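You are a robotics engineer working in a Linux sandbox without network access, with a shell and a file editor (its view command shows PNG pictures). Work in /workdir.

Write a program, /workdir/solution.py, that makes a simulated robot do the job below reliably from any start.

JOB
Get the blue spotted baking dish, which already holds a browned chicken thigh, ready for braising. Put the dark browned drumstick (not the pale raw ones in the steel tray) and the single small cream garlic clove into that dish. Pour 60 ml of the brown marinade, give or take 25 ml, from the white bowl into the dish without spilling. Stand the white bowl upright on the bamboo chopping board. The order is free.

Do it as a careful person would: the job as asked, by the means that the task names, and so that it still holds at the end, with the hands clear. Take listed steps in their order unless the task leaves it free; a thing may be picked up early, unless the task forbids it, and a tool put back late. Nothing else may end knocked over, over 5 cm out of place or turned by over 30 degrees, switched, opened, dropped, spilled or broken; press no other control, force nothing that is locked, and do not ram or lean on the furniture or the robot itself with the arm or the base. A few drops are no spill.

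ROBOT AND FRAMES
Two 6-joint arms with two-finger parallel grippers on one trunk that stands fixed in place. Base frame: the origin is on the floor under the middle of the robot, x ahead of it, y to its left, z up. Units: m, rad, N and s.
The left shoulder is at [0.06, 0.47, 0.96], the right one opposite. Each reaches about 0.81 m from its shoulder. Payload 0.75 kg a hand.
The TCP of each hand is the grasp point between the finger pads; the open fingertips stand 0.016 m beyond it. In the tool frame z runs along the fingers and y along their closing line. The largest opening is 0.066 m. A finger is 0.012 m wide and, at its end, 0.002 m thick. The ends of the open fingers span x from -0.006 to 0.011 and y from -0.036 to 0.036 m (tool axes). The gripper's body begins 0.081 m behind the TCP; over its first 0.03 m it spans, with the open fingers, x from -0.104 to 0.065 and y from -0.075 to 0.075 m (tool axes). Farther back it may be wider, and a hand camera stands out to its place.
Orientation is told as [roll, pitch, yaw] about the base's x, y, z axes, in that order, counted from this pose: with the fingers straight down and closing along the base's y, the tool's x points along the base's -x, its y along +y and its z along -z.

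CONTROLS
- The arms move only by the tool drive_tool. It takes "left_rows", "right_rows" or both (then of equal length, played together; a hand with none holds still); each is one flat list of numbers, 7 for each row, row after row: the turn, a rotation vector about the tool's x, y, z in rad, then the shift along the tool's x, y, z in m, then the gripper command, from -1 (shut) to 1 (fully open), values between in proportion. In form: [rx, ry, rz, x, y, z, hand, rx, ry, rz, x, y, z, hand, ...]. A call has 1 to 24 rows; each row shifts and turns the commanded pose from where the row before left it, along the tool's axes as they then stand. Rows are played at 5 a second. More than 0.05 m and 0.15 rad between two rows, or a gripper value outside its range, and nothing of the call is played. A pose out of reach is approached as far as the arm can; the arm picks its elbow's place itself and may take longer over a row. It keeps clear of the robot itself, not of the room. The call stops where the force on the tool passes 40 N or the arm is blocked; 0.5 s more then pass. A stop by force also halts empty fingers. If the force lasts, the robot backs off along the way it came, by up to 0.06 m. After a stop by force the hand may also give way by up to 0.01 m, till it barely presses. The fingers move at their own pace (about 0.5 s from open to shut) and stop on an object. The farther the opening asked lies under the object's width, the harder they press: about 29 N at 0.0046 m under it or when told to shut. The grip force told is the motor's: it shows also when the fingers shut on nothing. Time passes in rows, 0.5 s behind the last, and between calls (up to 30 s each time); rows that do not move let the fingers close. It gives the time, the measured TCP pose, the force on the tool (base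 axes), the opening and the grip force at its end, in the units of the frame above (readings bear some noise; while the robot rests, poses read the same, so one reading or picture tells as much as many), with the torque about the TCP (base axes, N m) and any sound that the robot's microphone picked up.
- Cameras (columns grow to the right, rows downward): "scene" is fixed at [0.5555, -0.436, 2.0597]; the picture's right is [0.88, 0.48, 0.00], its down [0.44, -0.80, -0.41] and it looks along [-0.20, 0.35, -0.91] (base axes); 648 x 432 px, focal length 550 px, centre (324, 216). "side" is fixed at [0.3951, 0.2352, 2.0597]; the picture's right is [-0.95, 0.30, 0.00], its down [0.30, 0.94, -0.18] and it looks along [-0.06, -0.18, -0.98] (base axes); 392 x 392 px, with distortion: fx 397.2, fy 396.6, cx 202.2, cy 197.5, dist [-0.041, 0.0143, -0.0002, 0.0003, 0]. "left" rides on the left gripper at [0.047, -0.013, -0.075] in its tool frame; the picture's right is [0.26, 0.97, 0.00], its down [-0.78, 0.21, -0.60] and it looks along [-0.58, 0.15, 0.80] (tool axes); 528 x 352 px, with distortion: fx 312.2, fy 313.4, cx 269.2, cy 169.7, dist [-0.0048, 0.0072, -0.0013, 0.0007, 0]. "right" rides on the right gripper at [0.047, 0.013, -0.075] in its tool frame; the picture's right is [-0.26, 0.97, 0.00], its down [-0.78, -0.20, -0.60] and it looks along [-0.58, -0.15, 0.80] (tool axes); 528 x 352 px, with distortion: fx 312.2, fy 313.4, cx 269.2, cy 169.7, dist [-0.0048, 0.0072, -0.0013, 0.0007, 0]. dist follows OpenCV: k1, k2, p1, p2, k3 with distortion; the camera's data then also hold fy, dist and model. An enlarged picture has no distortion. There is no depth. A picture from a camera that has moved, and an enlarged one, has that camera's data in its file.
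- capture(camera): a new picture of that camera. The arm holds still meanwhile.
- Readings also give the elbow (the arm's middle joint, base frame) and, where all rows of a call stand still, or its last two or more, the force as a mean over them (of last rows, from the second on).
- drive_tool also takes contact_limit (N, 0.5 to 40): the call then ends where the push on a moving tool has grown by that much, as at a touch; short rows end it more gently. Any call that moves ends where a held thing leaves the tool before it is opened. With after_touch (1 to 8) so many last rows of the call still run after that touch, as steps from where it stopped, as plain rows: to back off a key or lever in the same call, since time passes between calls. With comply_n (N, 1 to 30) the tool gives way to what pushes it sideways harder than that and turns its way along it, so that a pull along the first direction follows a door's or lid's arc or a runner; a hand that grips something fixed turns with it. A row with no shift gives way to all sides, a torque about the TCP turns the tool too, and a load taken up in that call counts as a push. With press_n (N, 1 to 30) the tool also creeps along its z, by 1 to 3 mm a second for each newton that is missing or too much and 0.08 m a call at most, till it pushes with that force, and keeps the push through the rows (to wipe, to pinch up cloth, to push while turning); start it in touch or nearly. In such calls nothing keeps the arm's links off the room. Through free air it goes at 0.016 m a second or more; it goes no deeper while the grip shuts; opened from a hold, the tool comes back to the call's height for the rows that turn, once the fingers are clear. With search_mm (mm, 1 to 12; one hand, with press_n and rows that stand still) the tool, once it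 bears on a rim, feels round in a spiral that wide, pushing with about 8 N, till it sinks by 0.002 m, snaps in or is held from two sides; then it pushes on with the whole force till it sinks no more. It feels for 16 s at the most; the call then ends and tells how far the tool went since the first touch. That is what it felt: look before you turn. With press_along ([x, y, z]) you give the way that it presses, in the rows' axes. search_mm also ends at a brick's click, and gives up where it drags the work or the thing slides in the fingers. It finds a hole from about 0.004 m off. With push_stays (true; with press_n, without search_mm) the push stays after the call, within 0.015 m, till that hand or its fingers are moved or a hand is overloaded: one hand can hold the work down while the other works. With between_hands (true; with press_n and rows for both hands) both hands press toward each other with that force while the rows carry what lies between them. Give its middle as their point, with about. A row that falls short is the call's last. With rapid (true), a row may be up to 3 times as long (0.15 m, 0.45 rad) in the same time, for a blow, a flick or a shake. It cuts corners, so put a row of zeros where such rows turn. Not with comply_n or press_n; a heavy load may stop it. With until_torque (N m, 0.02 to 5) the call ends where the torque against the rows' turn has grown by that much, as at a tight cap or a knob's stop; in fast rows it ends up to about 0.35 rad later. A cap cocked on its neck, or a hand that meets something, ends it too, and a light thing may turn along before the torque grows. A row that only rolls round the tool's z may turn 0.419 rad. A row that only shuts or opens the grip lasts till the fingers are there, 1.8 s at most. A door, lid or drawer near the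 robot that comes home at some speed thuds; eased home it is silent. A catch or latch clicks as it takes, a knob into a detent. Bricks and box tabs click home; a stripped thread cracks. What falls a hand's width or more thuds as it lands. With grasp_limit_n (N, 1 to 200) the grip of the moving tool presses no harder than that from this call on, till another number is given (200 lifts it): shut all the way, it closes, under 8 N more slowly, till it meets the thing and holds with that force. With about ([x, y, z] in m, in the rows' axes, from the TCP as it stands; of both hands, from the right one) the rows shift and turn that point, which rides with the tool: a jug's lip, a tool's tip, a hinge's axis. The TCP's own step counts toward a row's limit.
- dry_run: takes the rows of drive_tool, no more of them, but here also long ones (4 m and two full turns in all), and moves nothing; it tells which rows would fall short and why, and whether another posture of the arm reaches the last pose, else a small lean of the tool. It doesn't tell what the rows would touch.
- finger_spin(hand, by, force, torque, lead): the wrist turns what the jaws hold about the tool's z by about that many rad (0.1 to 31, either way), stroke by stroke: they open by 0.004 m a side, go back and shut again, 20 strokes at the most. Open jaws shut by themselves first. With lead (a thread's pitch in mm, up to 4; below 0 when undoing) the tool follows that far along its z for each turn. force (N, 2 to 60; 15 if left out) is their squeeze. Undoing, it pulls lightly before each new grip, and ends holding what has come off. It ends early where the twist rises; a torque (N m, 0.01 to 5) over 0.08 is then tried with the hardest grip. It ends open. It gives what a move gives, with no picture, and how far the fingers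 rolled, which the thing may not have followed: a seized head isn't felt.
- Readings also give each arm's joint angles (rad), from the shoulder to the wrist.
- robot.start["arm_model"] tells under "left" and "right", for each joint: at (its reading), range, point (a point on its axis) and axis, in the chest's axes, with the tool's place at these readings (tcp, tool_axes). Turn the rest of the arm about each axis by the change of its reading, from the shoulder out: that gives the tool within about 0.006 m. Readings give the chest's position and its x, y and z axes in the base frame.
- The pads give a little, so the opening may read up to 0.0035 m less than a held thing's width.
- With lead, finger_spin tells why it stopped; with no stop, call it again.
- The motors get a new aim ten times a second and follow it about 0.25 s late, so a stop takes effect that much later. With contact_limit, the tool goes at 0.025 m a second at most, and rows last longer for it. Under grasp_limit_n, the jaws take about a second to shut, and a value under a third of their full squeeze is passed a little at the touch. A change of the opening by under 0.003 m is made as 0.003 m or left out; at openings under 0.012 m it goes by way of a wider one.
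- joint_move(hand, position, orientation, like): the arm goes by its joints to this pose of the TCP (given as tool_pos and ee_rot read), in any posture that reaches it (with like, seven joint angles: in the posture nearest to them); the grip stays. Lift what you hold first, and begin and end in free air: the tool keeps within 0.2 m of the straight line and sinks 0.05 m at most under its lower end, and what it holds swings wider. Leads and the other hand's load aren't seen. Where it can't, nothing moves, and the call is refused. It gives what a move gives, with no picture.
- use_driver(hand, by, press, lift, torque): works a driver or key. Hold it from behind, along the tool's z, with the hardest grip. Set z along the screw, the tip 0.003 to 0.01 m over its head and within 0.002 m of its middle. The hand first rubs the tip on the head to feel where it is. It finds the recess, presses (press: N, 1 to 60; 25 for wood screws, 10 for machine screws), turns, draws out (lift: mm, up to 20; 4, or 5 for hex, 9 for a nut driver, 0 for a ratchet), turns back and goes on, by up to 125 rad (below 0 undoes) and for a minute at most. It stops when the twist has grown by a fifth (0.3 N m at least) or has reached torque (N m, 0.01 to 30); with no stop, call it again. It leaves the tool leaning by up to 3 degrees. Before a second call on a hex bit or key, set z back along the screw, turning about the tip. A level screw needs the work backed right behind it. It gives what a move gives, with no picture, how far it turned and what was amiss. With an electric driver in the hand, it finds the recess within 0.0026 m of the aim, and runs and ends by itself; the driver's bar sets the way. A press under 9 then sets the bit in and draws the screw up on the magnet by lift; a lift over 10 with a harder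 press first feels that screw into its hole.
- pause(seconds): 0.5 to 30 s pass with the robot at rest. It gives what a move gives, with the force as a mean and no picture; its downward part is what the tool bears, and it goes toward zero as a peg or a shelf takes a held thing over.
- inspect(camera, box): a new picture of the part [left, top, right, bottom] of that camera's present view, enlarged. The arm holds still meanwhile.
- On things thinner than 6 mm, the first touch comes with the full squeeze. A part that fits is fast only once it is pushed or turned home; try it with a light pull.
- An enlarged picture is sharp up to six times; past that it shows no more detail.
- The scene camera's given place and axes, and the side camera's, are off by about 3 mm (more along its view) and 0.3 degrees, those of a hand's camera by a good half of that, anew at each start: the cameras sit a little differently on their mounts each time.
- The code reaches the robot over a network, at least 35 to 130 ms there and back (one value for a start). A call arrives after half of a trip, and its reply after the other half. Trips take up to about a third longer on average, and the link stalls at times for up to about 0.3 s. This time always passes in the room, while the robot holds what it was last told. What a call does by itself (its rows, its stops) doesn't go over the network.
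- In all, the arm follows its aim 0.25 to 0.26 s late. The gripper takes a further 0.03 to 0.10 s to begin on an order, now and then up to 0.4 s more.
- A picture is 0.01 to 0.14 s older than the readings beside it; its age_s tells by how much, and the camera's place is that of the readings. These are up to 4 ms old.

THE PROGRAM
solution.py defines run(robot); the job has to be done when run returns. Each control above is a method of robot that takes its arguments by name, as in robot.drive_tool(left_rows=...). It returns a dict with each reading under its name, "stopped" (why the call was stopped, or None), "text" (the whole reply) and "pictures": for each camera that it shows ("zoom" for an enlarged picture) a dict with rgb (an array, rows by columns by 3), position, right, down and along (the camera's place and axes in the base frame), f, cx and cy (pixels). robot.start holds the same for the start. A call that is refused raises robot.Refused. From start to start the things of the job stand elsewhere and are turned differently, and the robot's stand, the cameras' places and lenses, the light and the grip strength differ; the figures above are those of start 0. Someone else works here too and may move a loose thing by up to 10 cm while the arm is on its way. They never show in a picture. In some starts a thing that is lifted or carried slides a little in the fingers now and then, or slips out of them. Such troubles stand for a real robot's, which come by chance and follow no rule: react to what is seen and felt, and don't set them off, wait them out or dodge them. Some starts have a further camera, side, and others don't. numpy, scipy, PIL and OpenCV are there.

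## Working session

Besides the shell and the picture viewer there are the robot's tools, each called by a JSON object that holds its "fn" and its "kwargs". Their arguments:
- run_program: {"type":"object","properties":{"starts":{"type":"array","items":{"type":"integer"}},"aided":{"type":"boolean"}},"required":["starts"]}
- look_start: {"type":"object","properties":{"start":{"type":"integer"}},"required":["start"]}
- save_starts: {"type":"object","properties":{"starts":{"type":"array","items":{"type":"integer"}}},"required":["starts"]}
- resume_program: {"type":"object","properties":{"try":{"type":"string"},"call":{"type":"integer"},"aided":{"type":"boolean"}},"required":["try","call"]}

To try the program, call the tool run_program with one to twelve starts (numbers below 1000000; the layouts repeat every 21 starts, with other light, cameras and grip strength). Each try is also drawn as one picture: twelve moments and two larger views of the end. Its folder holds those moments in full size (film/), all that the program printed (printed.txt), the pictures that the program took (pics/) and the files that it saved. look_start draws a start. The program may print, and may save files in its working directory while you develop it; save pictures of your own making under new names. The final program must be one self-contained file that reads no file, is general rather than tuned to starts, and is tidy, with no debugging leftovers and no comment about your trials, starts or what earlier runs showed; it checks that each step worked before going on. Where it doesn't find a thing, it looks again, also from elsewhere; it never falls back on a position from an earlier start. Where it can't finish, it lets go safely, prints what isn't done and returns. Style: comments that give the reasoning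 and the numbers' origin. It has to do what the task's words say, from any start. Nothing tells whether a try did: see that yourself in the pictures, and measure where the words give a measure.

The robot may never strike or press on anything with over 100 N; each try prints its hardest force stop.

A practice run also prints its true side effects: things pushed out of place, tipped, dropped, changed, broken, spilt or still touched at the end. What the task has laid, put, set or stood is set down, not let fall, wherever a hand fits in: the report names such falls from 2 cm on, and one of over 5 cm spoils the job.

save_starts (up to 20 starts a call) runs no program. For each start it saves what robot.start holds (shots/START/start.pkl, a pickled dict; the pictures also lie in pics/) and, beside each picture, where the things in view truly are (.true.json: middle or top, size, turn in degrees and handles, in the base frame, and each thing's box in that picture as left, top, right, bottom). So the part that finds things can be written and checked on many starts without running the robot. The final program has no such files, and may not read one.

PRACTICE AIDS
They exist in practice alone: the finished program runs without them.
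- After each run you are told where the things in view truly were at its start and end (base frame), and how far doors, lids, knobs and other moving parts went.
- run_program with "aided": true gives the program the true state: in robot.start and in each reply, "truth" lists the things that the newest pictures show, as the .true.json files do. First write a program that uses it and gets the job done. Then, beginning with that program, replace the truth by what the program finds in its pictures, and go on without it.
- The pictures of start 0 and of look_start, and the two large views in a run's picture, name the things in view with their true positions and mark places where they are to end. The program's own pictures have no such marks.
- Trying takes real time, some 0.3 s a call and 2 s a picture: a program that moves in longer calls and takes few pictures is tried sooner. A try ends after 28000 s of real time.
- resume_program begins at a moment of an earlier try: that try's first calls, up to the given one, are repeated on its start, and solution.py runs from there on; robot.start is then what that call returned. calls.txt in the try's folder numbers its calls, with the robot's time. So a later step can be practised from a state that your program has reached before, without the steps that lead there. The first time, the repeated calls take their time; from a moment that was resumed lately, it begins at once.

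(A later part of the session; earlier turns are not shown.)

```bash
cd /workdir/dev; cat parts/4_job.py
```

```text
# ---------------------------------------------------------------- knowing where things are

# A standing vessel in a hand camera's picture. The rim's centre and normal are in the camera's
# frame, so that they follow the fitted offsets; height is where the rim has to be.
Sighting = namedtuple("Sighting", "picture vessel centre normal height")


class Kitchen:
    """The two arms, and what their cameras have found out."""

    def __init__(self, robot):
        self.robot = robot
        self.left, self.right = Arm(robot, "left"), Arm(robot, "right")
        self.fixed_cameras = [name for name in ("side", "scene") if name in robot.start["pictures"]]
        self.sightings = []
        self.board, self.board_pictures = None, []

    def other(self, arm):
        return self.right if arm is self.left else self.left

    def attempt(self, step, *arguments, times=1):
        """Runs a step, up to so many times; True once it has gone through without trouble."""
        for _ in range(times):
            try:
                step(*arguments)
                return True
            except (Trouble, self.robot.Refused) as trouble:
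                print(trouble)
        return False

    # -- places to look from

    def go_to_view(self, arm, target, distance, elevation, sideways=0.0, azimuth=None, avoid=()):
        """Brings a hand camera to look at target, as nearly as asked as the arm can.

        The azimuth, from target to camera, counts from the arm's own shoulder unless
        it is given. The hand keeps clear of the other one, also at the poses in avoid.
        """
        if azimuth is None:
            azimuth = azimuth_of(arm.shoulder - target)
        other = self.other(arm)
        taken = np.vstack([other.body(pose) for pose in [other.pose, *avoid]])
        options = sorted((lower + 0.6 * abs(aside) + 3 * farther, lower, aside, farther)
                         for lower in np.arange(0, elevation - 0.6, 0.1)
                         for aside in (0, -0.3, 0.3, -0.6, 0.6, -1.0, 1.0) for farther in (0, 0.05, 0.12, 0.2))
        for _, lower, aside, farther in options:
            eye = target + (distance + farther) * heading(azimuth + sideways + aside, elevation - lower)
            if np.linalg.norm(eye - arm.shoulder) > 0.7 or eye[2] < TRAVEL_Z + 0.03:
                continue
            poses = [arm.view_pose(target, eye, roll) for roll in np.arange(0, 2 * np.pi, 0.3)]
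            poses = [pose for pose in poses if arm.ease(pose) > 0 and apply(pose, HAND)[:, 2].min() > TRAVEL_Z
                     and np.linalg.norm(arm.body(pose)[:, None] - taken, axis=-1).min() > 0.11]
            if poses:
                # A straight forearm and an unspun hand leave the most room for what follows.
                try:
                    arm.swing(min(poses, key=lambda pose: np.abs(arm.posture_for(pose)[[3, 5]]).sum()))
                    return True
                except self.robot.Refused:
                    continue
        return False

    def park(self, arm):
        """Hand open and drawn back in front of its own shoulder."""
        arm.swing(pose_of(FINGERS_DOWN, arm.shoulder + [0.24, 0, 0.2]))
        if arm.command < 1:
            arm.grip(FULL_OPENING)

    # -- dish and bowl

    def place(self, vessel, picture=None):
        """The centre of a vessel's rim where it stood at the last sight, or in that picture."""
        seen = next(seen for seen in reversed(self.sightings)
                    if seen.vessel is vessel and picture in (None, seen.picture))
        return apply(seen.picture.pose, seen.centre)

    def standing(self, vessel, point):
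        """The centre of the rim of a vessel that stands at a point."""
        if vessel is BOWL and board_margin(self.board, point).min() > 0:
            return at_height(point, BOARD_Z + BOWL_HEIGHT)
        return at_height(point, vessel.rim_z)

    def look_at_rim(self, arm, vessel, centre, normal=UP):
        """Finds a rim at or near centre: in an enlarged picture, else in the whole view."""
        for target, half in ((centre, 0.06), (None, 0.25)):
            picture = arm.picture(target, vessel.radius + 0.045)
            rim = find_rim(picture, vessel, centre, normal, half)
            if rim:
                return picture, rim
        return picture, None

    def note(self, picture, vessel, rim):
        """Keeps the sight of a standing vessel and refits the offsets."""
        local = np.linalg.inv(picture.pose)
        self.sightings.append(Sighting(picture, vessel, apply(local, rim.centre), local[:3, :3] @ rim.normal,
                                       self.standing(vessel, rim.centre)[2]))
        self.calibrate()

    def sight(self, arm, vessel, guess=None, quality=0.0):
        """Looks at a standing vessel from where the arm is; the picture if it was there.

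        Even with no offsets fitted, a rim comes out within 0.025 m of its height and 0.11 rad of level.
        """
        guess = self.place(vessel) if guess is None else guess
        picture, rim = self.look_at_rim(arm, vessel, self.standing(vessel, guess))
        if (rim and rim.quality > quality and abs(rim.centre[2] - self.standing(vessel, rim.centre)[2]) < 0.035
                and angle_between(rim.normal, UP) < 0.2 and is_the_one(picture, vessel, rim)):
            self.note(picture, vessel, rim)
            return picture
        return None

    def calibrate(self):
        """Fits the joint offsets so that all rims come out level, at their height and in one place.

        The arm's joints are off by about 0.8 degrees and the wrist's by 3; a sight is good
        to 3 mm and 0.7 degrees. The robust loss lets a vessel be moved between two sights.
        """
        usual = np.radians([0.8, 0.8, 0.8, 3, 3, 3] * 2)

        def misfits(x):
            self.left.offsets, self.right.offsets = (x * usual).reshape(2, 6)
            parts, before = [x], {}
            for picture, vessel, centre, normal, height in self.sightings:
                pose = picture.pose
                centre = apply(pose, centre)
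                parts += [[(centre[2] - height) / 0.003], pose[:2, :3] @ normal / 0.012,
                          (centre - before.get(vessel, centre))[:2] / 0.003]
                before[vessel] = centre
            return np.concatenate(parts)

        start = np.r_[self.left.offsets, self.right.offsets] / usual
        start = least_squares(misfits, start, loss="soft_l1", f_scale=1.5, ftol=1e-3).x
        misfits(least_squares(misfits, start, loss="cauchy", f_scale=2.0, ftol=1e-3).x)

    def overviews(self):
        """The fixed cameras' new pictures, then their first ones, in which the arms hide other places."""
        for name in self.fixed_cameras:
            yield Picture(self.robot.capture(camera=name)["pictures"][name])
        for name in self.fixed_cameras:
            yield Picture(self.robot.start["pictures"][name])

    def hints(self, arm, vessel, near):
        """Places worth a look: the known ones, what the fixed cameras show, then all along the counter."""
        if near is not None:
            yield self.standing(vessel, near)
        if any(seen.vessel is vessel for seen in self.sightings):
            yield self.place(vessel)
        ahead = np.array([0.45, 0.0, vessel.rim_z])
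        for picture in self.overviews():
            # The bowl is told by its marinade, which shows only from 45 degrees up or more.
            if vessel is DISH or picture.pose[2, 2] < -0.7:
                yield from rim_guesses(picture, vessel, ahead, 0.5, count=2)
        for inward in (0.2, 0.45, -0.05, 0.7):
            yield ahead + [0, arm.shoulder[1] - np.sign(arm.shoulder[1]) * inward, 0]

    def find(self, arm, vessel, distance=0.32, near=None):
        """Searches for a vessel and ends looking down on it; returns that picture."""
        for hint in self.hints(arm, vessel, near):
            for _ in range(3):
                # From afar the dish with its meat looks much like the bowl.
                if vessel is BOWL and apart(hint, self.place(DISH)) < DISH.radius:
                    break
                if not self.go_to_view(arm, hint, distance, 1.45):
                    break
                picture = self.sight(arm, vessel, hint, quality=0.65)
                # Off the middle of the picture a finger may hide too much of it, so that is looked at again.
                guesses = [self.place(vessel)] if picture else rim_guesses(arm.picture(), vessel, hint, 0.25)
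                if picture and apart(guesses[0], hint) < 0.05:
                    return picture
                if not guesses or apart(guesses[0], hint) < 0.02:
                    break
                hint = guesses[0]
        raise Trouble(f"the {vessel.name} is nowhere to be seen")

    def locate_board(self):
        """Fits the board to its pictures with the present offsets; gives the corners that none shows."""
        self.board, unseen = fit_board(self.board_pictures, self.place(DISH, self.board_pictures[0]))
        return unseen

    def survey(self):
        """Finds the dish and the board, from enough sides to fit the offsets; leaves the left hand watching."""
        self.park(self.left)
        self.board_pictures = [self.find(self.right, DISH), self.right.picture()]
        for sideways in (-0.9, 0.9):
            if self.go_to_view(self.right, self.place(DISH), 0.33, 1.0, sideways) and self.sight(self.right, DISH):
                self.board_pictures.append(self.right.picture())
        if self.go_to_view(self.left, self.place(DISH), 0.42, 0.9):
            self.sight(self.left, DISH)
        tried = []
        for _ in range(5):
            corners = [corner for corner in self.locate_board() if all(apart(corner, spot) > 0.05 for spot in tried)]
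            if not corners:
                return
            tried.append(min(corners, key=lambda corner: apart(corner, self.right.shoulder)))
            if self.go_to_view(self.right, 0.7 * tried[-1] + 0.3 * self.board[:3, 3], 0.36, 1.4):
                self.board_pictures.append(self.right.picture())

    # -- food

    def support(self, point):
        """The height of what the fingers meet at a point; they reach 0.015 m round it."""
        return BOARD_Z if board_margin(self.board, point).min() > -0.015 else COUNTER_Z

    def loose_piece(self, picture, food, near, half, last):
        """The food outside the dish, where it was seen last or elsewhere.

        Off the board there are other brown things, so there it has to be of a telling colour, and
        either just beside the board or within the 0.25 m that a piece rolls when it has slipped.
        """
        def likely(piece):
            margin = board_margin(self.board, piece.grasp).min()
            within_roll = last is not None and apart(piece.grasp, last) < 0.25
            return margin > 0 or piece.vivid and (margin > -0.11 or within_roll)

        pieces = find_pieces(picture, food, at_height(near, self.support(near) + food.half_height), half)
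        pieces = [piece for piece in pieces if apart(piece.grasp, self.place(DISH)) > DISH.radius and likely(piece)]
        return max(pieces, default=None, key=lambda piece: (
            min(board_margin(self.board, piece.grasp).min(), 0), -apart(piece.grasp, near)))

    def food_hints(self, food, last):
        """Places worth a look: the last one, what the fixed cameras show, then all over and round the board."""
        if last is not None:
            yield last
        # Drawn back, the hand hides none of the board.
        self.park(self.right)
        for picture in self.overviews():
            piece = self.loose_piece(picture, food, self.board[:3, 3], 0.45, last)
            if piece:
                yield piece.grasp
        spots = [apply(self.board, np.r_[BOARD_HALF * [x, y], 0])
                 for x in (-1.5, -0.8, 0, 0.8, 1.5) for y in (-0.6, 0.6)]
        yield from sorted(spots, key=lambda spot: apart(spot, self.board[:3, 3] if last is None else last))

    def find_food(self, food, last):
        """Searches for a food with the right hand's camera, and measures it from above."""
        for hint in self.food_hints(food, last):
            for _ in range(3):
                if not self.go_to_view(self.right, hint, 0.26, 1.5):
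                    break
                piece = self.loose_piece(self.right.picture(), food, hint, 0.19, last)
                if not piece:
                    break
                if apart(piece.grasp, hint) < 0.03 and self.support(hint) == self.support(piece.grasp):
                    return piece
                hint = piece.grasp
        raise Trouble(f"the {food.name} is nowhere to be seen")


# ---------------------------------------------------------------- food into the dish

def best_spots(view, room, piece, shoulder):
    """For each turn of the piece: a merit, the turn, and the place in the dish with most room.

    The fingers need room too; one thickens to about 0.014 m where it passes the wall or the meat.
    """
    outline = piece.outline - piece.grasp
    across = np.cross(UP, piece.axis)
    half_width = np.abs(outline[np.abs(outline @ piece.axis) < 0.01] @ across).max()
    fingers = [side * across * (half_width + 0.014) + along * piece.axis
               for side in (-1, 1) for along in (-0.01, 0.01)]
    footprint = np.vstack([outline, fingers, [np.zeros(3)]])
    spots = view.points[::2, ::2][room[::2, ::2] > 0]
    if not len(spots):
        raise Trouble("there is no room in the dish")
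    options = []
    for yaw in np.arange(-2.0, 2.01, 0.1):
        clearance = view.lookup(room, spots[:, None] + footprint @ about_z(yaw).T).min(1)
        # Room beyond 0.012 m is worth little, and a turn of 1 rad costs as much as 0.004 m.
        # Farther than 0.58 m from the shoulder the hand has to lean.
        merit = (np.minimum(clearance, 0.012) + 0.1 * clearance - 0.004 * abs(yaw)
                 - 0.2 * np.maximum(apart(spots, shoulder) - 0.58, 0))
        options.append((merit.max(), yaw, spots[merit.argmax()]))
    return options


def takes_of(arm, food, piece, support):
    """The reachable poses that grip the piece across its length, each with a cost for its lean.

    Leaning along the piece does little harm; leaning aside lifts one pad off its middle.
    """
    for flip, along, aside in product((0, np.pi), np.arange(-0.84, 0.85, 0.07),
                                      (0, -0.12, 0.12, -0.25, 0.25, -0.4, 0.4, -0.55, 0.55)):
        rotation = about_z(azimuth_of(piece.axis) + flip) @ about_y(-along) @ turn([aside, 0, 0]) @ FINGERS_DOWN
        # The fingertips must not go under the support by more than the soft joints give.
        tips = (np.array([[0, y, FINGERTIP] for y in (-0.025, 0.025)]) @ rotation.T)[:, 2].min()
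        pose = pose_of(rotation, at_height(piece.grasp, support + max(food.half_height - 0.003, -tips - 0.001)))
        if arm.ease(pose) > 0.05 and apply(pose, HAND[:-2])[:, 2].min() > DISH.rim_z:
            yield 0.01 * abs(along) + 0.03 * abs(aside), pose


def plan_transfer(arm, food, piece, support, spots):
    """The poses that take the piece and set it down; the hand may lean further on the way, to reach."""
    takes = list(takes_of(arm, food, piece, support))
    options = [(cost - merit + 0.04 * extra, take, yaw, spot, extra)
               for (cost, take), (merit, yaw, spot), extra in product(takes, spots, (0, 0.15, 0.3))]
    for _, take, yaw, spot, extra in sorted(options, key=lambda option: option[0]):
        further = turn(extra * unit(np.cross(spot - arm.shoulder, UP)))
        put = pose_of(further @ about_z(yaw) @ take[:3, :3],
                      at_height(spot, DISH_FLOOR_Z + take[2, 3] - support + 0.002))
        # A joint that would have to turn by more than 2.3 rad goes the long way round.
        if (arm.ease(put) > 0.05 and apply(put, HAND[:-2])[:, 2].min() > MEAT_TOP_Z
                and np.abs(arm.posture_for(put) - arm.posture_for(take)).max() < 2.3):
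            return take, put
    raise Trouble(f"the {food.name} is out of reach")


class Transfer:
    """One food's way into the dish in the right hand, watched by the left hand's camera."""

    def __init__(self, kitchen, food):
        self.kitchen, self.food, self.arm = kitchen, food, kitchen.right
        self.piece = self.take = None
        self.first_room = None
        self.done = False

    @property
    def held(self):
        return self.arm.command == -1 and self.food.widths[0] < self.arm.width < self.food.widths[1]

    def run(self):
        """Whatever goes wrong, frees the hand, looks anew and tries again. True once the food is seen in the dish."""
        for _ in range(7):
            self.kitchen.attempt(self.try_once)
            if self.done or not self.kitchen.attempt(self.put_back, times=3):
                break
        return self.done

    def try_once(self):
        kitchen, arm = self.kitchen, self.arm
        picture = kitchen.find(arm, DISH)
        dish = kitchen.place(DISH)
        view, room = room_in_dish(picture, dish)
        if self.first_room is None:
            self.first_room = room
        # Garlic shows in the dish by its colour, the drumstick beside the thigh by the room it takes.
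        if self.food is GARLIC:
            pieces = find_pieces(picture, GARLIC, at_height(dish, DISH_FLOOR_Z + GARLIC.half_height), 0.12)
            self.done = self.take is not None and any(apart(piece.grasp, dish) < DISH_INSIDE for piece in pieces)
        else:
            self.done = ((self.first_room > 0).sum() - (room > 0).sum()) * view.cell ** 2 > self.food.area / 2
        if self.done:
            return
        self.piece = kitchen.find_food(self.food, self.piece and self.piece.grasp)
        self.take, put = plan_transfer(arm, self.food, self.piece, kitchen.support(self.piece.grasp),
                                       best_spots(view, room, self.piece, arm.shoulder))
        print(self.food.name, self.piece.grasp, self.piece.axis, "take", arm.posture_for(self.take).round(2), "put", put[:3, 3] - dish, arm.posture_for(put).round(2))  #D
        self.grip()
        self.lift()
        for _ in range(3):
            self.carry(put, self.high)
            if not kitchen.sight(kitchen.left, DISH):
                break
            moved = at_height(kitchen.place(DISH) - dish, 0)
            print("dish moved", moved, "width", arm.width)  #D
            if np.linalg.norm(moved) < 0.008:
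                break
            put, dish = shifted(put, moved), dish + moved
        self.set_down(put)

    def close_look(self):
        """A pose just over the piece, turned as for the grip, from which the camera sees all of it.

        The camera looks 0.6 rad off the fingers' line; tipping the hand brings it overhead.
        """
        arm, over = self.arm, pose_of(self.take[:3, :3], self.piece.outline.mean(0))
        looks = [over @ pose_of(about_y(tip), about_y(tip) @ [0.055, 0, -0.09]) for tip in (0, 0.2, 0.4)]
        return max(looks, key=lambda look: (min(arm.ease(look), 0), -apart((look @ arm.mount)[:3, 3], over[:3, 3])))

    def grip(self):
        """Checks from close by that the piece still lies there, and grips it."""
        arm, food, piece = self.arm, self.food, self.piece
        close = self.close_look()
        lowest = apply(close, HAND)[:, 2].min()
        arm.swing(arm.drawn_in(shifted(close, UP * max(0, TRAVEL_Z - lowest))))
        arm.glide(arm.drawn_in(shifted(close, UP * max(0, MEAT_TOP_Z + 0.012 - lowest))))
        again = self.kitchen.loose_piece(arm.picture(), food, piece.grasp, 0.15, piece.grasp)
        print("close", again and again.grasp - piece.grasp)  #D
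        if not again or apart(again.grasp, piece.grasp) > 0.012 or abs(again.axis @ piece.axis) < 0.9:
            self.piece = again or piece
            raise Trouble(f"the {food.name} is no longer where it was")
        # Neither look is the better one along the piece; across it, this one shares the grip's errors.
        across, off = unit(at_height(self.take[:3, 1], 0)), at_height(again.grasp - piece.grasp, 0)
        self.take = shifted(self.take, (off + across * (off @ across)) / 2)
        arm.grip(food.widths[1] + 0.018)
        arm.reach(self.take @ pose_of(np.eye(3), [0, 0, -food.half_height - 0.03]), within=0.003, speed=0.06)
        arm.reach(self.take, within=0.003, speed=0.03, free=False)
        print("at", arm.pose[:3, 3] - self.take[:3, 3])  #D
        arm.grip(0, grasp_limit_n=food.squeeze)
        print("width", arm.width)  #D

    @property
    def high(self):
        """From here the piece clears the rim and the meat even if it hangs down by 0.5 rad."""
        return MEAT_TOP_Z + 0.03 + 0.5 * apart(self.piece.outline, self.piece.grasp).max()

    def carry(self, pose, height, speed=0.1):
        """Takes the piece to that height over a pose."""
        if not self.held:
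            raise Trouble(f"the {self.food.name} is not in the fingers")
        self.arm.glide(self.arm.drawn_in(pose_of(pose[:3, :3], at_height(pose[:3, 3], height))), speed)

    def lift(self):
        start = self.arm.pose
        self.carry(start, start[2, 3] + 0.04, speed=0.04)
        self.carry(start, self.high, speed=0.08)

    def set_down(self, pose):
        self.carry(pose, pose[2, 3] + 0.04, speed=0.06)
        self.arm.glide(pose, speed=0.03, free=False)
        print("put", pose[:3, 3], self.arm.pose[:3, 3] - pose[:3, 3], self.arm.width)  #D
        self.release()

    def release(self):
        """Opens by 6 mm a side, which clears the piece but not its neighbours, and draws back."""
        self.arm.grip(self.arm.width + 0.012)
        self.arm.glide(self.arm.drawn_in(self.arm.pose @ pose_of(np.eye(3), [0, 0, -0.055])), speed=0.05)

    def put_back(self):
        """Lays a piece that is still held where it came from, and leaves the hand open and high."""
        arm = self.arm
        if self.held:
            if apart(arm.pose[:3, 3], self.take[:3, 3]) > 0.02:
                self.carry(arm.pose, self.high)
                self.carry(self.take, self.high)
            self.set_down(self.take)
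        elif arm.command == -1:
            self.release()
        arm.rise()
        if arm.command < 1:
            arm.grip(FULL_OPENING)
```

```bash
cd /workdir/dev; cat parts/5_bowl.py; cat build.sh
```

```text
# ---------------------------------------------------------------- the bowl

def rim_grip():
    """The tool's pose on the bowl's rim, in a frame at the rim's centre with y toward the grip.

    The fingers lie along the wall 26 degrees below the sphere's equator and reach 0.045 m down
    it. The bowl's weight pries them open only at under 0.023 m, so it may slide and still hang
    level. They lean 38 degrees along the rim, which gives the wrist the range for the pour.
    """
    below, lean = np.radians([26, 38])
    outward = np.array([0, np.cos(below), -np.sin(below)])
    along = turn(-lean * outward) @ [0, -np.sin(below), -np.cos(below)]
    aside = np.cross(outward, along)
    return pose_of(np.c_[aside, outward, along],
                   BOWL_CENTRE * UP + BOWL.radius * outward + 0.017 * along - 0.010 * aside)


def off_the_rim(pose):
    """The tool's pose drawn up and back along the fingers, till their tips clear the rim by 0.02 m."""
    return shifted(pose, 0.075 * unit(UP - pose[:3, 2]))


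class Bowl:
    """The bowl in the left hand, watched by the right hand's camera. Its pose is that of its rim."""

    GRIP = rim_grip()
    # The rim's centre when carried and poured from: tilted, the foot hangs 0.08 m lower.
    HIGH = MEAT_TOP_Z + 0.08 + 0.022

    def __init__(self, kitchen):
        self.kitchen, self.arm, self.eye = kitchen, kitchen.left, kitchen.right
        self.in_hand = np.linalg.inv(self.GRIP)
        self.origin = None               # where it stood before it was lifted
        self.last_seen = None
        self.regrips = 0
        self.at_first = None             # its volume when first lifted
        self.full = None                 # and as gauged just before the pour
        self.poured = self.spilt = 0.0

    @property
    def pose(self):
        return self.arm.pose @ self.in_hand

    @property
    def held(self):
        """The wall is 0.004 m thick, and its curve adds to the reading the more the bowl has turned."""
        return self.arm.command == -1 and 0.0015 < self.arm.width < 0.03

    def tool_for(self, pose):
        return pose @ np.linalg.inv(self.in_hand)

    def level(self, height=None):
        """The bowl's present pose made level, at another height if that is given."""
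        pose = self.pose
        return pose_of(align(pose[:3, 2], UP) @ pose[:3, :3], at_height(pose[:3, 3], height or pose[2, 3]))

    def drawn_in(self, pose):
        return self.arm.drawn_in(self.tool_for(pose)) @ self.in_hand

    def move(self, pose, speed=0.08, rate=0.25, free=True):
        if not self.held:
            raise Trouble("the bowl has left the fingers")
        self.arm.glide(self.tool_for(pose), speed, rate, self.in_hand[:3, 3], free)

    def look(self):
        """Sees how the bowl really hangs in the fingers; gives the picture and the rim, or None."""
        pose = self.pose
        picture, rim = self.kitchen.look_at_rim(self.eye, BOWL, pose[:3, 3], pose[:3, 2])
        # A bowl that has slid hangs lower, and has swung down round the fingers.
        for swing in (0.0, 0.35, 0.7, 1.0):
            swung = turned(shifted(pose, -0.02 * UP), turn(swing * pose[:3, 0]), self.arm.pose[:3, 3])
            rim = rim or find_rim(picture, BOWL, swung[:3, 3], swung[:3, 2], 0.05)
        if rim is None:
            print("   bowl not seen")  #D
            return None
        self.last_seen = rim.centre
        self.in_hand = np.linalg.inv(self.arm.pose) @ pose_of(align(pose[:3, 2], rim.normal) @ pose[:3, :3], rim.centre)
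        N = self.GRIP @ self.in_hand; print(f"   #{len(self.kitchen.robot.log)} bowl", rim.centre, np.degrees(rim.normal[:2]).round(1), round(rim.quality, 2), "in hand", (N[:3, 3] * 1e3).round(0), np.degrees(N[:2, 2]).round(1), "w", self.arm.width, "V", round(measure_volume(picture, rim) or 0), "D", round(-1e3 * apply(np.linalg.inv(self.in_hand), FINGERTIP * UP)[2]))  #D
        return picture, rim

    def bring_to(self, pose, within=0.006, speed=0.08):
        """Moves the bowl to a pose, by sight."""
        for _ in range(3):
            self.move(pose, speed)
            if not (self.look() or self.look()):
                raise Trouble("the bowl is out of sight")
            if (np.linalg.norm(self.pose[:3, 3] - pose[:3, 3]) < within
                    and angle_between(self.pose[:3, 2], pose[:3, 2]) < 8 * within):
                return

    def volume(self):
        for _ in range(2):
            seen = self.look()
            volume = measure_volume(*seen) if seen else None
            if volume is not None:
                return volume
        raise Trouble("the marinade's level is not to be seen")

    def easiest_yaw(self, centre, lift):
        """The turn about the upright at which the arm holds the bowl best, at centre and lift over it."""
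        ahead, dish = azimuth_of(centre - self.arm.shoulder), self.kitchen.place(DISH)

        def merit(yaw):
            tool = self.tool_for(pose_of(about_z(yaw), centre))
            ease = min(self.arm.ease(tool), self.arm.ease(shifted(tool, lift * UP)), 0.3)
            # The open outer finger stands 0.045 m beyond the TCP, and must not meet the dish.
            overlap = max(DISH.radius + DISH.edge + 0.045 - apart(tool[:3, 3], dish), 0)
            return ease - 0.1 * abs(yaw - ahead - 0.4) - 20 * overlap

        return max(ahead + np.arange(-0.6, 1.41, 0.1), key=merit)

    # -- taking it

    def take(self):
        """Finds the bowl, pinches its rim and lifts it, looking at each stage whether it hangs level."""
        kitchen, arm = self.kitchen, self.arm
        kitchen.park(self.eye)
        kitchen.find(arm, BOWL, 0.28, self.last_seen)
        for sideways in (-0.9, 0.9) if self.last_seen is None else ():
            if kitchen.go_to_view(arm, kitchen.place(BOWL), 0.28, 1.0, sideways):
                kitchen.sight(arm, BOWL)
        self.in_hand = np.linalg.inv(self.GRIP)
        self.last_seen = centre = kitchen.standing(BOWL, kitchen.place(BOWL))
        self.origin = pose_of(about_z(self.easiest_yaw(centre, self.HIGH - centre[2])), centre)
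        grip = self.tool_for(self.origin)
        before = off_the_rim(grip)
        arm.swing(arm.drawn_in(shifted(before, 0.1 * UP)))
        arm.grip(0.05)
        self.watch(self.origin)
        self.check_place()
        arm.reach(before, within=0.003)
        self.check_place()
        arm.reach(grip, speed=0.03, free=False)
        arm.grip(0)
        self.look()
        self.bring_to(self.level(centre[2] + 0.025), speed=0.02)
        self.at_first = self.at_first or self.volume()
        self.check_pinch()
        self.bring_to(self.drawn_in(self.level(self.HIGH)), within=0.01, speed=0.05)
        self.check_pinch()

    def watch(self, pose):
        """Brings the other hand's camera to where it shows the bowl at and over a pose."""
        if not self.kitchen.go_to_view(self.eye, pose[:3, 3] + 0.03 * UP, 0.34, 0.95, avoid=[self.tool_for(pose)]):
            raise Trouble("there is no place to watch the bowl from")

    def check_place(self):
        """The fingers open wide enough for a bowl that is 0.015 m off its place."""
        seen = self.kitchen.sight(self.eye, BOWL)
        self.last_seen = self.kitchen.place(BOWL)
        if not seen or apart(self.last_seen, self.origin[:3, 3]) > 0.015:
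            raise Trouble("the bowl is no longer where it was")

    def check_pinch(self):
        """A bowl that has slid could not slide again, so it is put back and taken anew, up to three times.

        A firm pinch gives by 0.25 rad at most under the weight, and stays 0.038 m deep or more.
        """
        depth = -apply(np.linalg.inv(self.in_hand), FINGERTIP * UP)[2]
        given = angle_between((self.GRIP @ self.in_hand)[:3, 2], UP)
        if (depth < 0.033 or given > 0.4) and not self.has_poured and self.regrips < 3:
            self.regrips += 1
            raise Trouble("the bowl has slid in the fingers")

    # -- pouring

    def plan_pour(self, dish, steepest):
        """A function from tilt to the bowl's pose over the dish, and the azimuth that it pours to.

        The marinade clings to the outer wall and falls from under the bowl's middle, so that
        goes over the dish's middle, or up to 0.055 m short of it if the reach calls for that.
        """
        ahead = azimuth_of(dish - self.arm.shoulder)

        def plan(yaw, lip, short):
            way = heading(ahead + yaw + lip)
            centre = at_height(dish - 0.01 * way - short * heading(ahead), self.HIGH)
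            return lambda tilt: pose_of(turn(np.cross(UP, way) * tilt) @ about_z(ahead + yaw), centre)

        def merit(option):
            tools = [self.tool_for(plan(*option)(tilt)) for tilt in np.linspace(0, steepest, 4)]
            clearance = min(apply(tool, HAND)[:, 2].min() for tool in tools) - MEAT_TOP_Z
            return min(*map(self.arm.ease, tools), 0.15, 10 * clearance) - 0.05 * abs(option[1] + 2.3) - 4 * option[2]

        # The fingers are at 1.57 rad round the rim; a lip at -2.3 faces the watching arm.
        best = max(product(np.arange(-0.2, 1.41, 0.1), (-1.7, -2.0, -2.3, -2.6, -2.9), (0, 0.02, 0.035, 0.055)),
                   key=merit)
        print("pour plan", best, merit(best))  #D
        if merit(best) < -0.45:
            raise Trouble("the dish is out of reach for pouring")
        return plan(*best), ahead + best[0] + best[1]

    def go_over_dish(self):
        """Sets up the camera and carries the level bowl over the dish; gives the pour's poses."""
        kitchen = self.kitchen
        for _ in range(4):
            dish = kitchen.place(DISH)
            tilted, way = self.plan_pour(dish, 1.1)
            # From in front of the lip the camera sees the marinade's edge at every tilt.
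            kitchen.go_to_view(self.eye, tilted(0)[:3, 3] - 0.04 * UP, 0.32, 0.9, azimuth=way + 0.25,
                               avoid=[self.tool_for(tilted(tilt)) for tilt in (0, 0.5, 1.0)])
            if not kitchen.sight(self.eye, DISH):
                kitchen.find(self.eye, DISH)
            elif apart(kitchen.place(DISH), dish) < 0.01:
                self.bring_to(tilted(0))
                kitchen.sight(self.eye, DISH)
                if apart(kitchen.place(DISH), dish) < 0.01:
                    return tilted
        raise Trouble("the bowl could not be brought over the dish")

    def gauge(self, looks=1):
        """Measures what has left the bowl.

        The bowl has to be tilted for it: in the level one a fingertip dips into the marinade,
        and the reading is unsure by 10 ml.
        """
        left = np.mean([self.volume() for _ in range(looks)])
        self.full = self.full or left
        self.poured = self.full - left

    def pour_rest(self, tilted, tilt):
        """Tilts on in small steps till enough has left the bowl; gives the last tilt.

        A degree of tilt is worth about 8 ml. The flow lags it by some seconds,
        so the bowl waits while it runs, and stops about 7 ml early.
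        """
        steepest = brimming_tilt(max(self.full - POUR_ML - POUR_TOLERANCE, 0)) + 0.12
        flow = 0.0
        while self.poured + 0.7 * flow < POUR_ML - 7 and tilt < steepest:
            self.check_pinch()
            if flow < 5:
                tilt += 0.025
                self.move(tilted(tilt))
            else:
                self.arm.wait(0.6)
            before = self.poured
            self.gauge()
            flow = max(self.poured - before, 0.0)
            print("tilt", np.degrees(tilt).round(1), self.poured)  #D
        return tilt

    def pour(self):
        """Pours, measures what is left once the marinade is at rest, and adds more if it was too little."""
        tilted = self.go_over_dish()
        volume = self.volume()
        if self.full is None:
            self.spilt = self.at_first - volume
        tilt = brimming_tilt(volume) - 0.08
        try:
            # Coming from well below the brim, no correction of the pose can spill over the lip.
            self.bring_to(tilted(tilt - 0.15))
            self.move(tilted(tilt))
            for _ in range(4):
                self.arm.wait(1.5)
                self.gauge(looks=2)
                print("poured", self.poured, "of", self.full)  #D
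                if self.has_poured:
                    return
                tilt = self.pour_rest(tilted, tilt) - 0.2
                self.move(tilted(tilt), rate=0.6)
        finally:
            # Whatever happens, the bowl comes level, and its last drops fall, while it is over the dish.
            if self.held:
                self.move(tilted(0), rate=0.4)
                self.arm.wait(1.5)

    @property
    def has_poured(self):
        """The volume is seen to within about 10 ml, so only the middle half of the tolerance counts."""
        return self.poured > POUR_ML - POUR_TOLERANCE / 2

    # -- standing it on the board

    def plan_stand(self):
        """The pose on the board, within reach, that keeps the bowl farthest from the dish and the edges.

        The foot should stay inside the groove, 0.02 m from the edges. Behind the board
        there are tall things, so on that side the whole bowl stays over it.
        """
        board, dish = self.kitchen.board, self.kitchen.place(DISH)
        grid = np.stack(np.meshgrid(*(np.arange(-half, half, 0.004) for half in BOARD_HALF), [BOWL_HEIGHT]), -1)
        spots = apply(board, grid.reshape(-1, 3))
        margins = board_margin(board, spots)
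        room = np.min([margins.min(1) - (BOWL_FOOT + 0.02),
                       np.where(spots[:, 0] > board[0, 3], margins[:, 1] - BOWL_OUTSIDE, 1),
                       # At the height of the dish's rim the bowl's radius is 0.066 m.
                       apart(spots, dish) - (DISH.radius + DISH.edge + 0.066)], 0)
        # From 0.68 m off the shoulder the elbow gets straight, and 0.72 m is out of reach.
        distance = apart(spots, self.arm.shoulder)
        merit = room - 0.2 * np.maximum(distance - 0.68, 0) - (distance > 0.72)
        for index in np.argsort(-merit)[:200:2]:
            pose = pose_of(about_z(self.easiest_yaw(spots[index], 0.04)), spots[index])
            if room[index] > -0.008 and self.arm.ease(self.tool_for(pose)) > 0:
                print("stand", spots[index] - dish, room[index], azimuth_of(pose[:3, 0]), self.arm.posture_for(self.tool_for(pose)))  #D
                return pose
        raise Trouble("there is no room for the bowl on the board")

    def stand_on_board(self):
        kitchen = self.kitchen
        kitchen.locate_board()
        for _ in range(3):
            dish, stand = kitchen.place(DISH), self.plan_stand()
            self.move(self.drawn_in(shifted(stand, (self.HIGH - stand[2, 3]) * UP)))
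            self.watch(stand)
            kitchen.sight(self.eye, DISH)
            if apart(kitchen.place(DISH), dish) < 0.006:
                break
        self.look()
        # At 0.05 m the foot is still over the dish's rim.
        self.bring_to(self.drawn_in(shifted(stand, 0.05 * UP)), speed=0.05)
        self.bring_to(shifted(stand, 0.015 * UP), within=0.003, speed=0.04)
        self.origin = stand
        self.lower_onto(stand)
        self.let_go()

    def check_stand(self):
        """The free bowl has to be seen upright, with its whole foot on the board."""
        kitchen = self.kitchen
        kitchen.park(self.arm)
        kitchen.find(self.eye, BOWL, near=self.last_seen)
        seen, self.last_seen = kitchen.sightings[-1], kitchen.place(BOWL)
        if (angle_between(seen.picture.pose[:3, :3] @ seen.normal, UP) > 0.1
                or abs(self.last_seen[2] - seen.height) > 0.01
                or board_margin(kitchen.board, self.last_seen).min() < BOWL_FOOT):
            raise Trouble("the bowl does not stand upright on the board")

    def lower_onto(self, pose):
        """Sets the bowl down. The soft arm is sent 4 mm too deep, and deeper while the bowl still sinks."""
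        height, in_hand = np.inf, self.in_hand
        for deeper in (0.004, 0.008, 0.012, 0.016):
            self.move(shifted(pose, -deeper * UP), speed=0.02, free=False)
            seen = self.look()
            self.in_hand = in_hand
            if not seen or seen[1].centre[2] > height - 0.0012:
                break
            height = seen[1].centre[2]

    def let_go(self):
        """Opens the fingers and draws them off the rim."""
        arm = self.arm
        if arm.command == -1:
            arm.grip(0.04)
        if arm.pose[2, 3] < BOARD_Z + BOWL_HEIGHT + 0.02:
            arm.glide(arm.drawn_in(off_the_rim(arm.pose)), speed=0.04)
        arm.rise()

    def put_back(self):
        """Stands a bowl that is still held where it stood before, and leaves the hand open and high."""
        if self.held:
            if apart(self.pose[:3, 3], self.origin[:3, 3]) > 0.03:
                self.move(self.drawn_in(self.level(self.HIGH)))
                self.move(self.drawn_in(shifted(self.origin, (self.HIGH - self.origin[2, 3]) * UP)))
                self.kitchen.attempt(self.watch, self.origin)
            self.look()
            self.move(shifted(self.origin, 0.015 * UP), speed=0.04)
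            self.lower_onto(self.origin)
        self.let_go()

    # -- all of it

    def try_once(self):
        self.take()
        if not self.has_poured:
            self.pour()
        self.stand_on_board()

    def run(self):
        """Whatever goes wrong, stands the bowl, looks anew and goes on from there. True once it is on the board."""
        for _ in range(6):
            self.kitchen.attempt(self.try_once)
            if not self.kitchen.attempt(self.put_back, times=3):
                break
            if self.has_poured and self.kitchen.attempt(self.check_stand):
                return True
        return False


# ---------------------------------------------------------------- the job

def run(robot):
    """The food goes in first: it would splash in the marinade."""
    kitchen = Kitchen(robot)
    undone = []
    if kitchen.attempt(kitchen.survey, times=3):
        print("board", kitchen.board[:3, 3] - kitchen.place(DISH), azimuth_of(kitchen.board[:3, 0]), kitchen.place(DISH))  #D
        for food in (DRUMSTICK, GARLIC):
            if not Transfer(kitchen, food).run():
                undone.append(f"the {food.name} is not in the dish")
        bowl = Bowl(kitchen)
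        if not bowl.run():
            undone.append("the bowl is not seen standing on the board")
        if abs(bowl.poured - POUR_ML) > POUR_TOLERANCE:
            undone.append(f"{bowl.poured:.0f} ml of marinade were poured instead of {POUR_ML:.0f}")
        # Two measures of one volume differ by 15 ml at most.
        if bowl.spilt > 15:
            undone.append(f"about {bowl.spilt:.0f} ml were spilt on the way to the dish")
        kitchen.find(kitchen.right, DISH)  #D
    else:
        undone.append("all of it, since the dish on its board was not found")
    for arm in (kitchen.left, kitchen.right):
        # A hand that could not set its load down keeps it rather than drop it.
        if arm.command > -1:
            kitchen.attempt(kitchen.park, arm, times=2)
    print("Not done: " + "; ".join(undone) if undone else f"Done, with {bowl.poured:.0f} ml of marinade.")
#!/bin/bash
cd /workdir/dev/parts
cat 1_head.py 2_vision.py 3_arm.py 4_job.py 5_bowl.py > /workdir/dev/clean.py
if [ "$1" = final ]; then grep -v '#D$' /workdir/dev/clean.py > /workdir/solution.py; else cat /workdir/dev/clean.py $1 dev_tail.py > /workdir/solution.py; fi
python3 -m py_compile /workdir/solution.py && wc -l /workdir/dev/clean.py
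```

```bash
cd /workdir/dev; ./build.sh final; cd ..; wc -l solution.py; grep -n '#D\|print(' solution.py; python3 -m pyflakes solution.py 2>&1 | head; python3 - <<'E'
import ast,collections,re
src=open('/workdir/solution.py').read()
t=ast.parse(src)
# names defined but never used
used=collections.Counter()
for n in ast.walk(t):
    if isinstance(n,ast.Name) and isinstance(n.ctx,ast.Load): used[n.id]+=1
    if isinstance(n,ast.Attribute) and isinstance(n.ctx,ast.Load): used[n.attr]+=1
for n in ast.walk(t):
    if isinstance(n,(ast.FunctionDef,ast.ClassDef)) and not used[n.name] and not n.name.startswith('__'): print('unused def',n.name)
    if isinstance(n,ast.Attribute) and isinstance(n.ctx,ast.Store) and not used[n.attr]: print('unused attr',n.attr)
    if isinstance(n,ast.Name) and isinstance(n.ctx,ast.Store) and not used[n.id]: print('unused name',n.id,n.lineno)
for f in ast.walk(t):
    if isinstance(f,ast.FunctionDef):
        st={x.id for x in ast.walk(f) if isinstance(x,ast.Name) and isinstance(x.ctx,ast.Store)}|{a.arg for a in f.args.args}
        ld={x.id for x in ast.walk(f) if isinstance(x,ast.Name) and isinstance(x.ctx,ast.Load)}
        if st-ld-{'_','self'}: print(f.name,st-ld-{'_','self'})
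print(max(len(l) for l in src.splitlines()))
print([ (i+1,l) for i,l in enumerate(src.splitlines()) if re.search(r'\b(trial|start \d|earlier|debug|TODO|open\(|pickle)',l)])
E
```

```text
1615 /workdir/dev/clean.py
1600 solution.py
807:                print(trouble)
1600:    print("Not done: " + "; ".join(undone) if undone else f"Done, with {bowl.poured:.0f} ml of marinade.")
python3.13: No module named pyflakes
unused name _ 151
unused name _ 393
unused name _ 740
unused name _ 802
unused name _ 968
unused name _ 1074
unused name _ 1100
unused name _ 1126
unused name _ 1285
unused name _ 1294
unused name _ 1397
unused name _ 1499
unused name _ 1567
unused name _ 625
unused name _ 825
unused name _ 937
unused name _ 1015
unused name _ 1453
unused name _ 1418
120
[]
```

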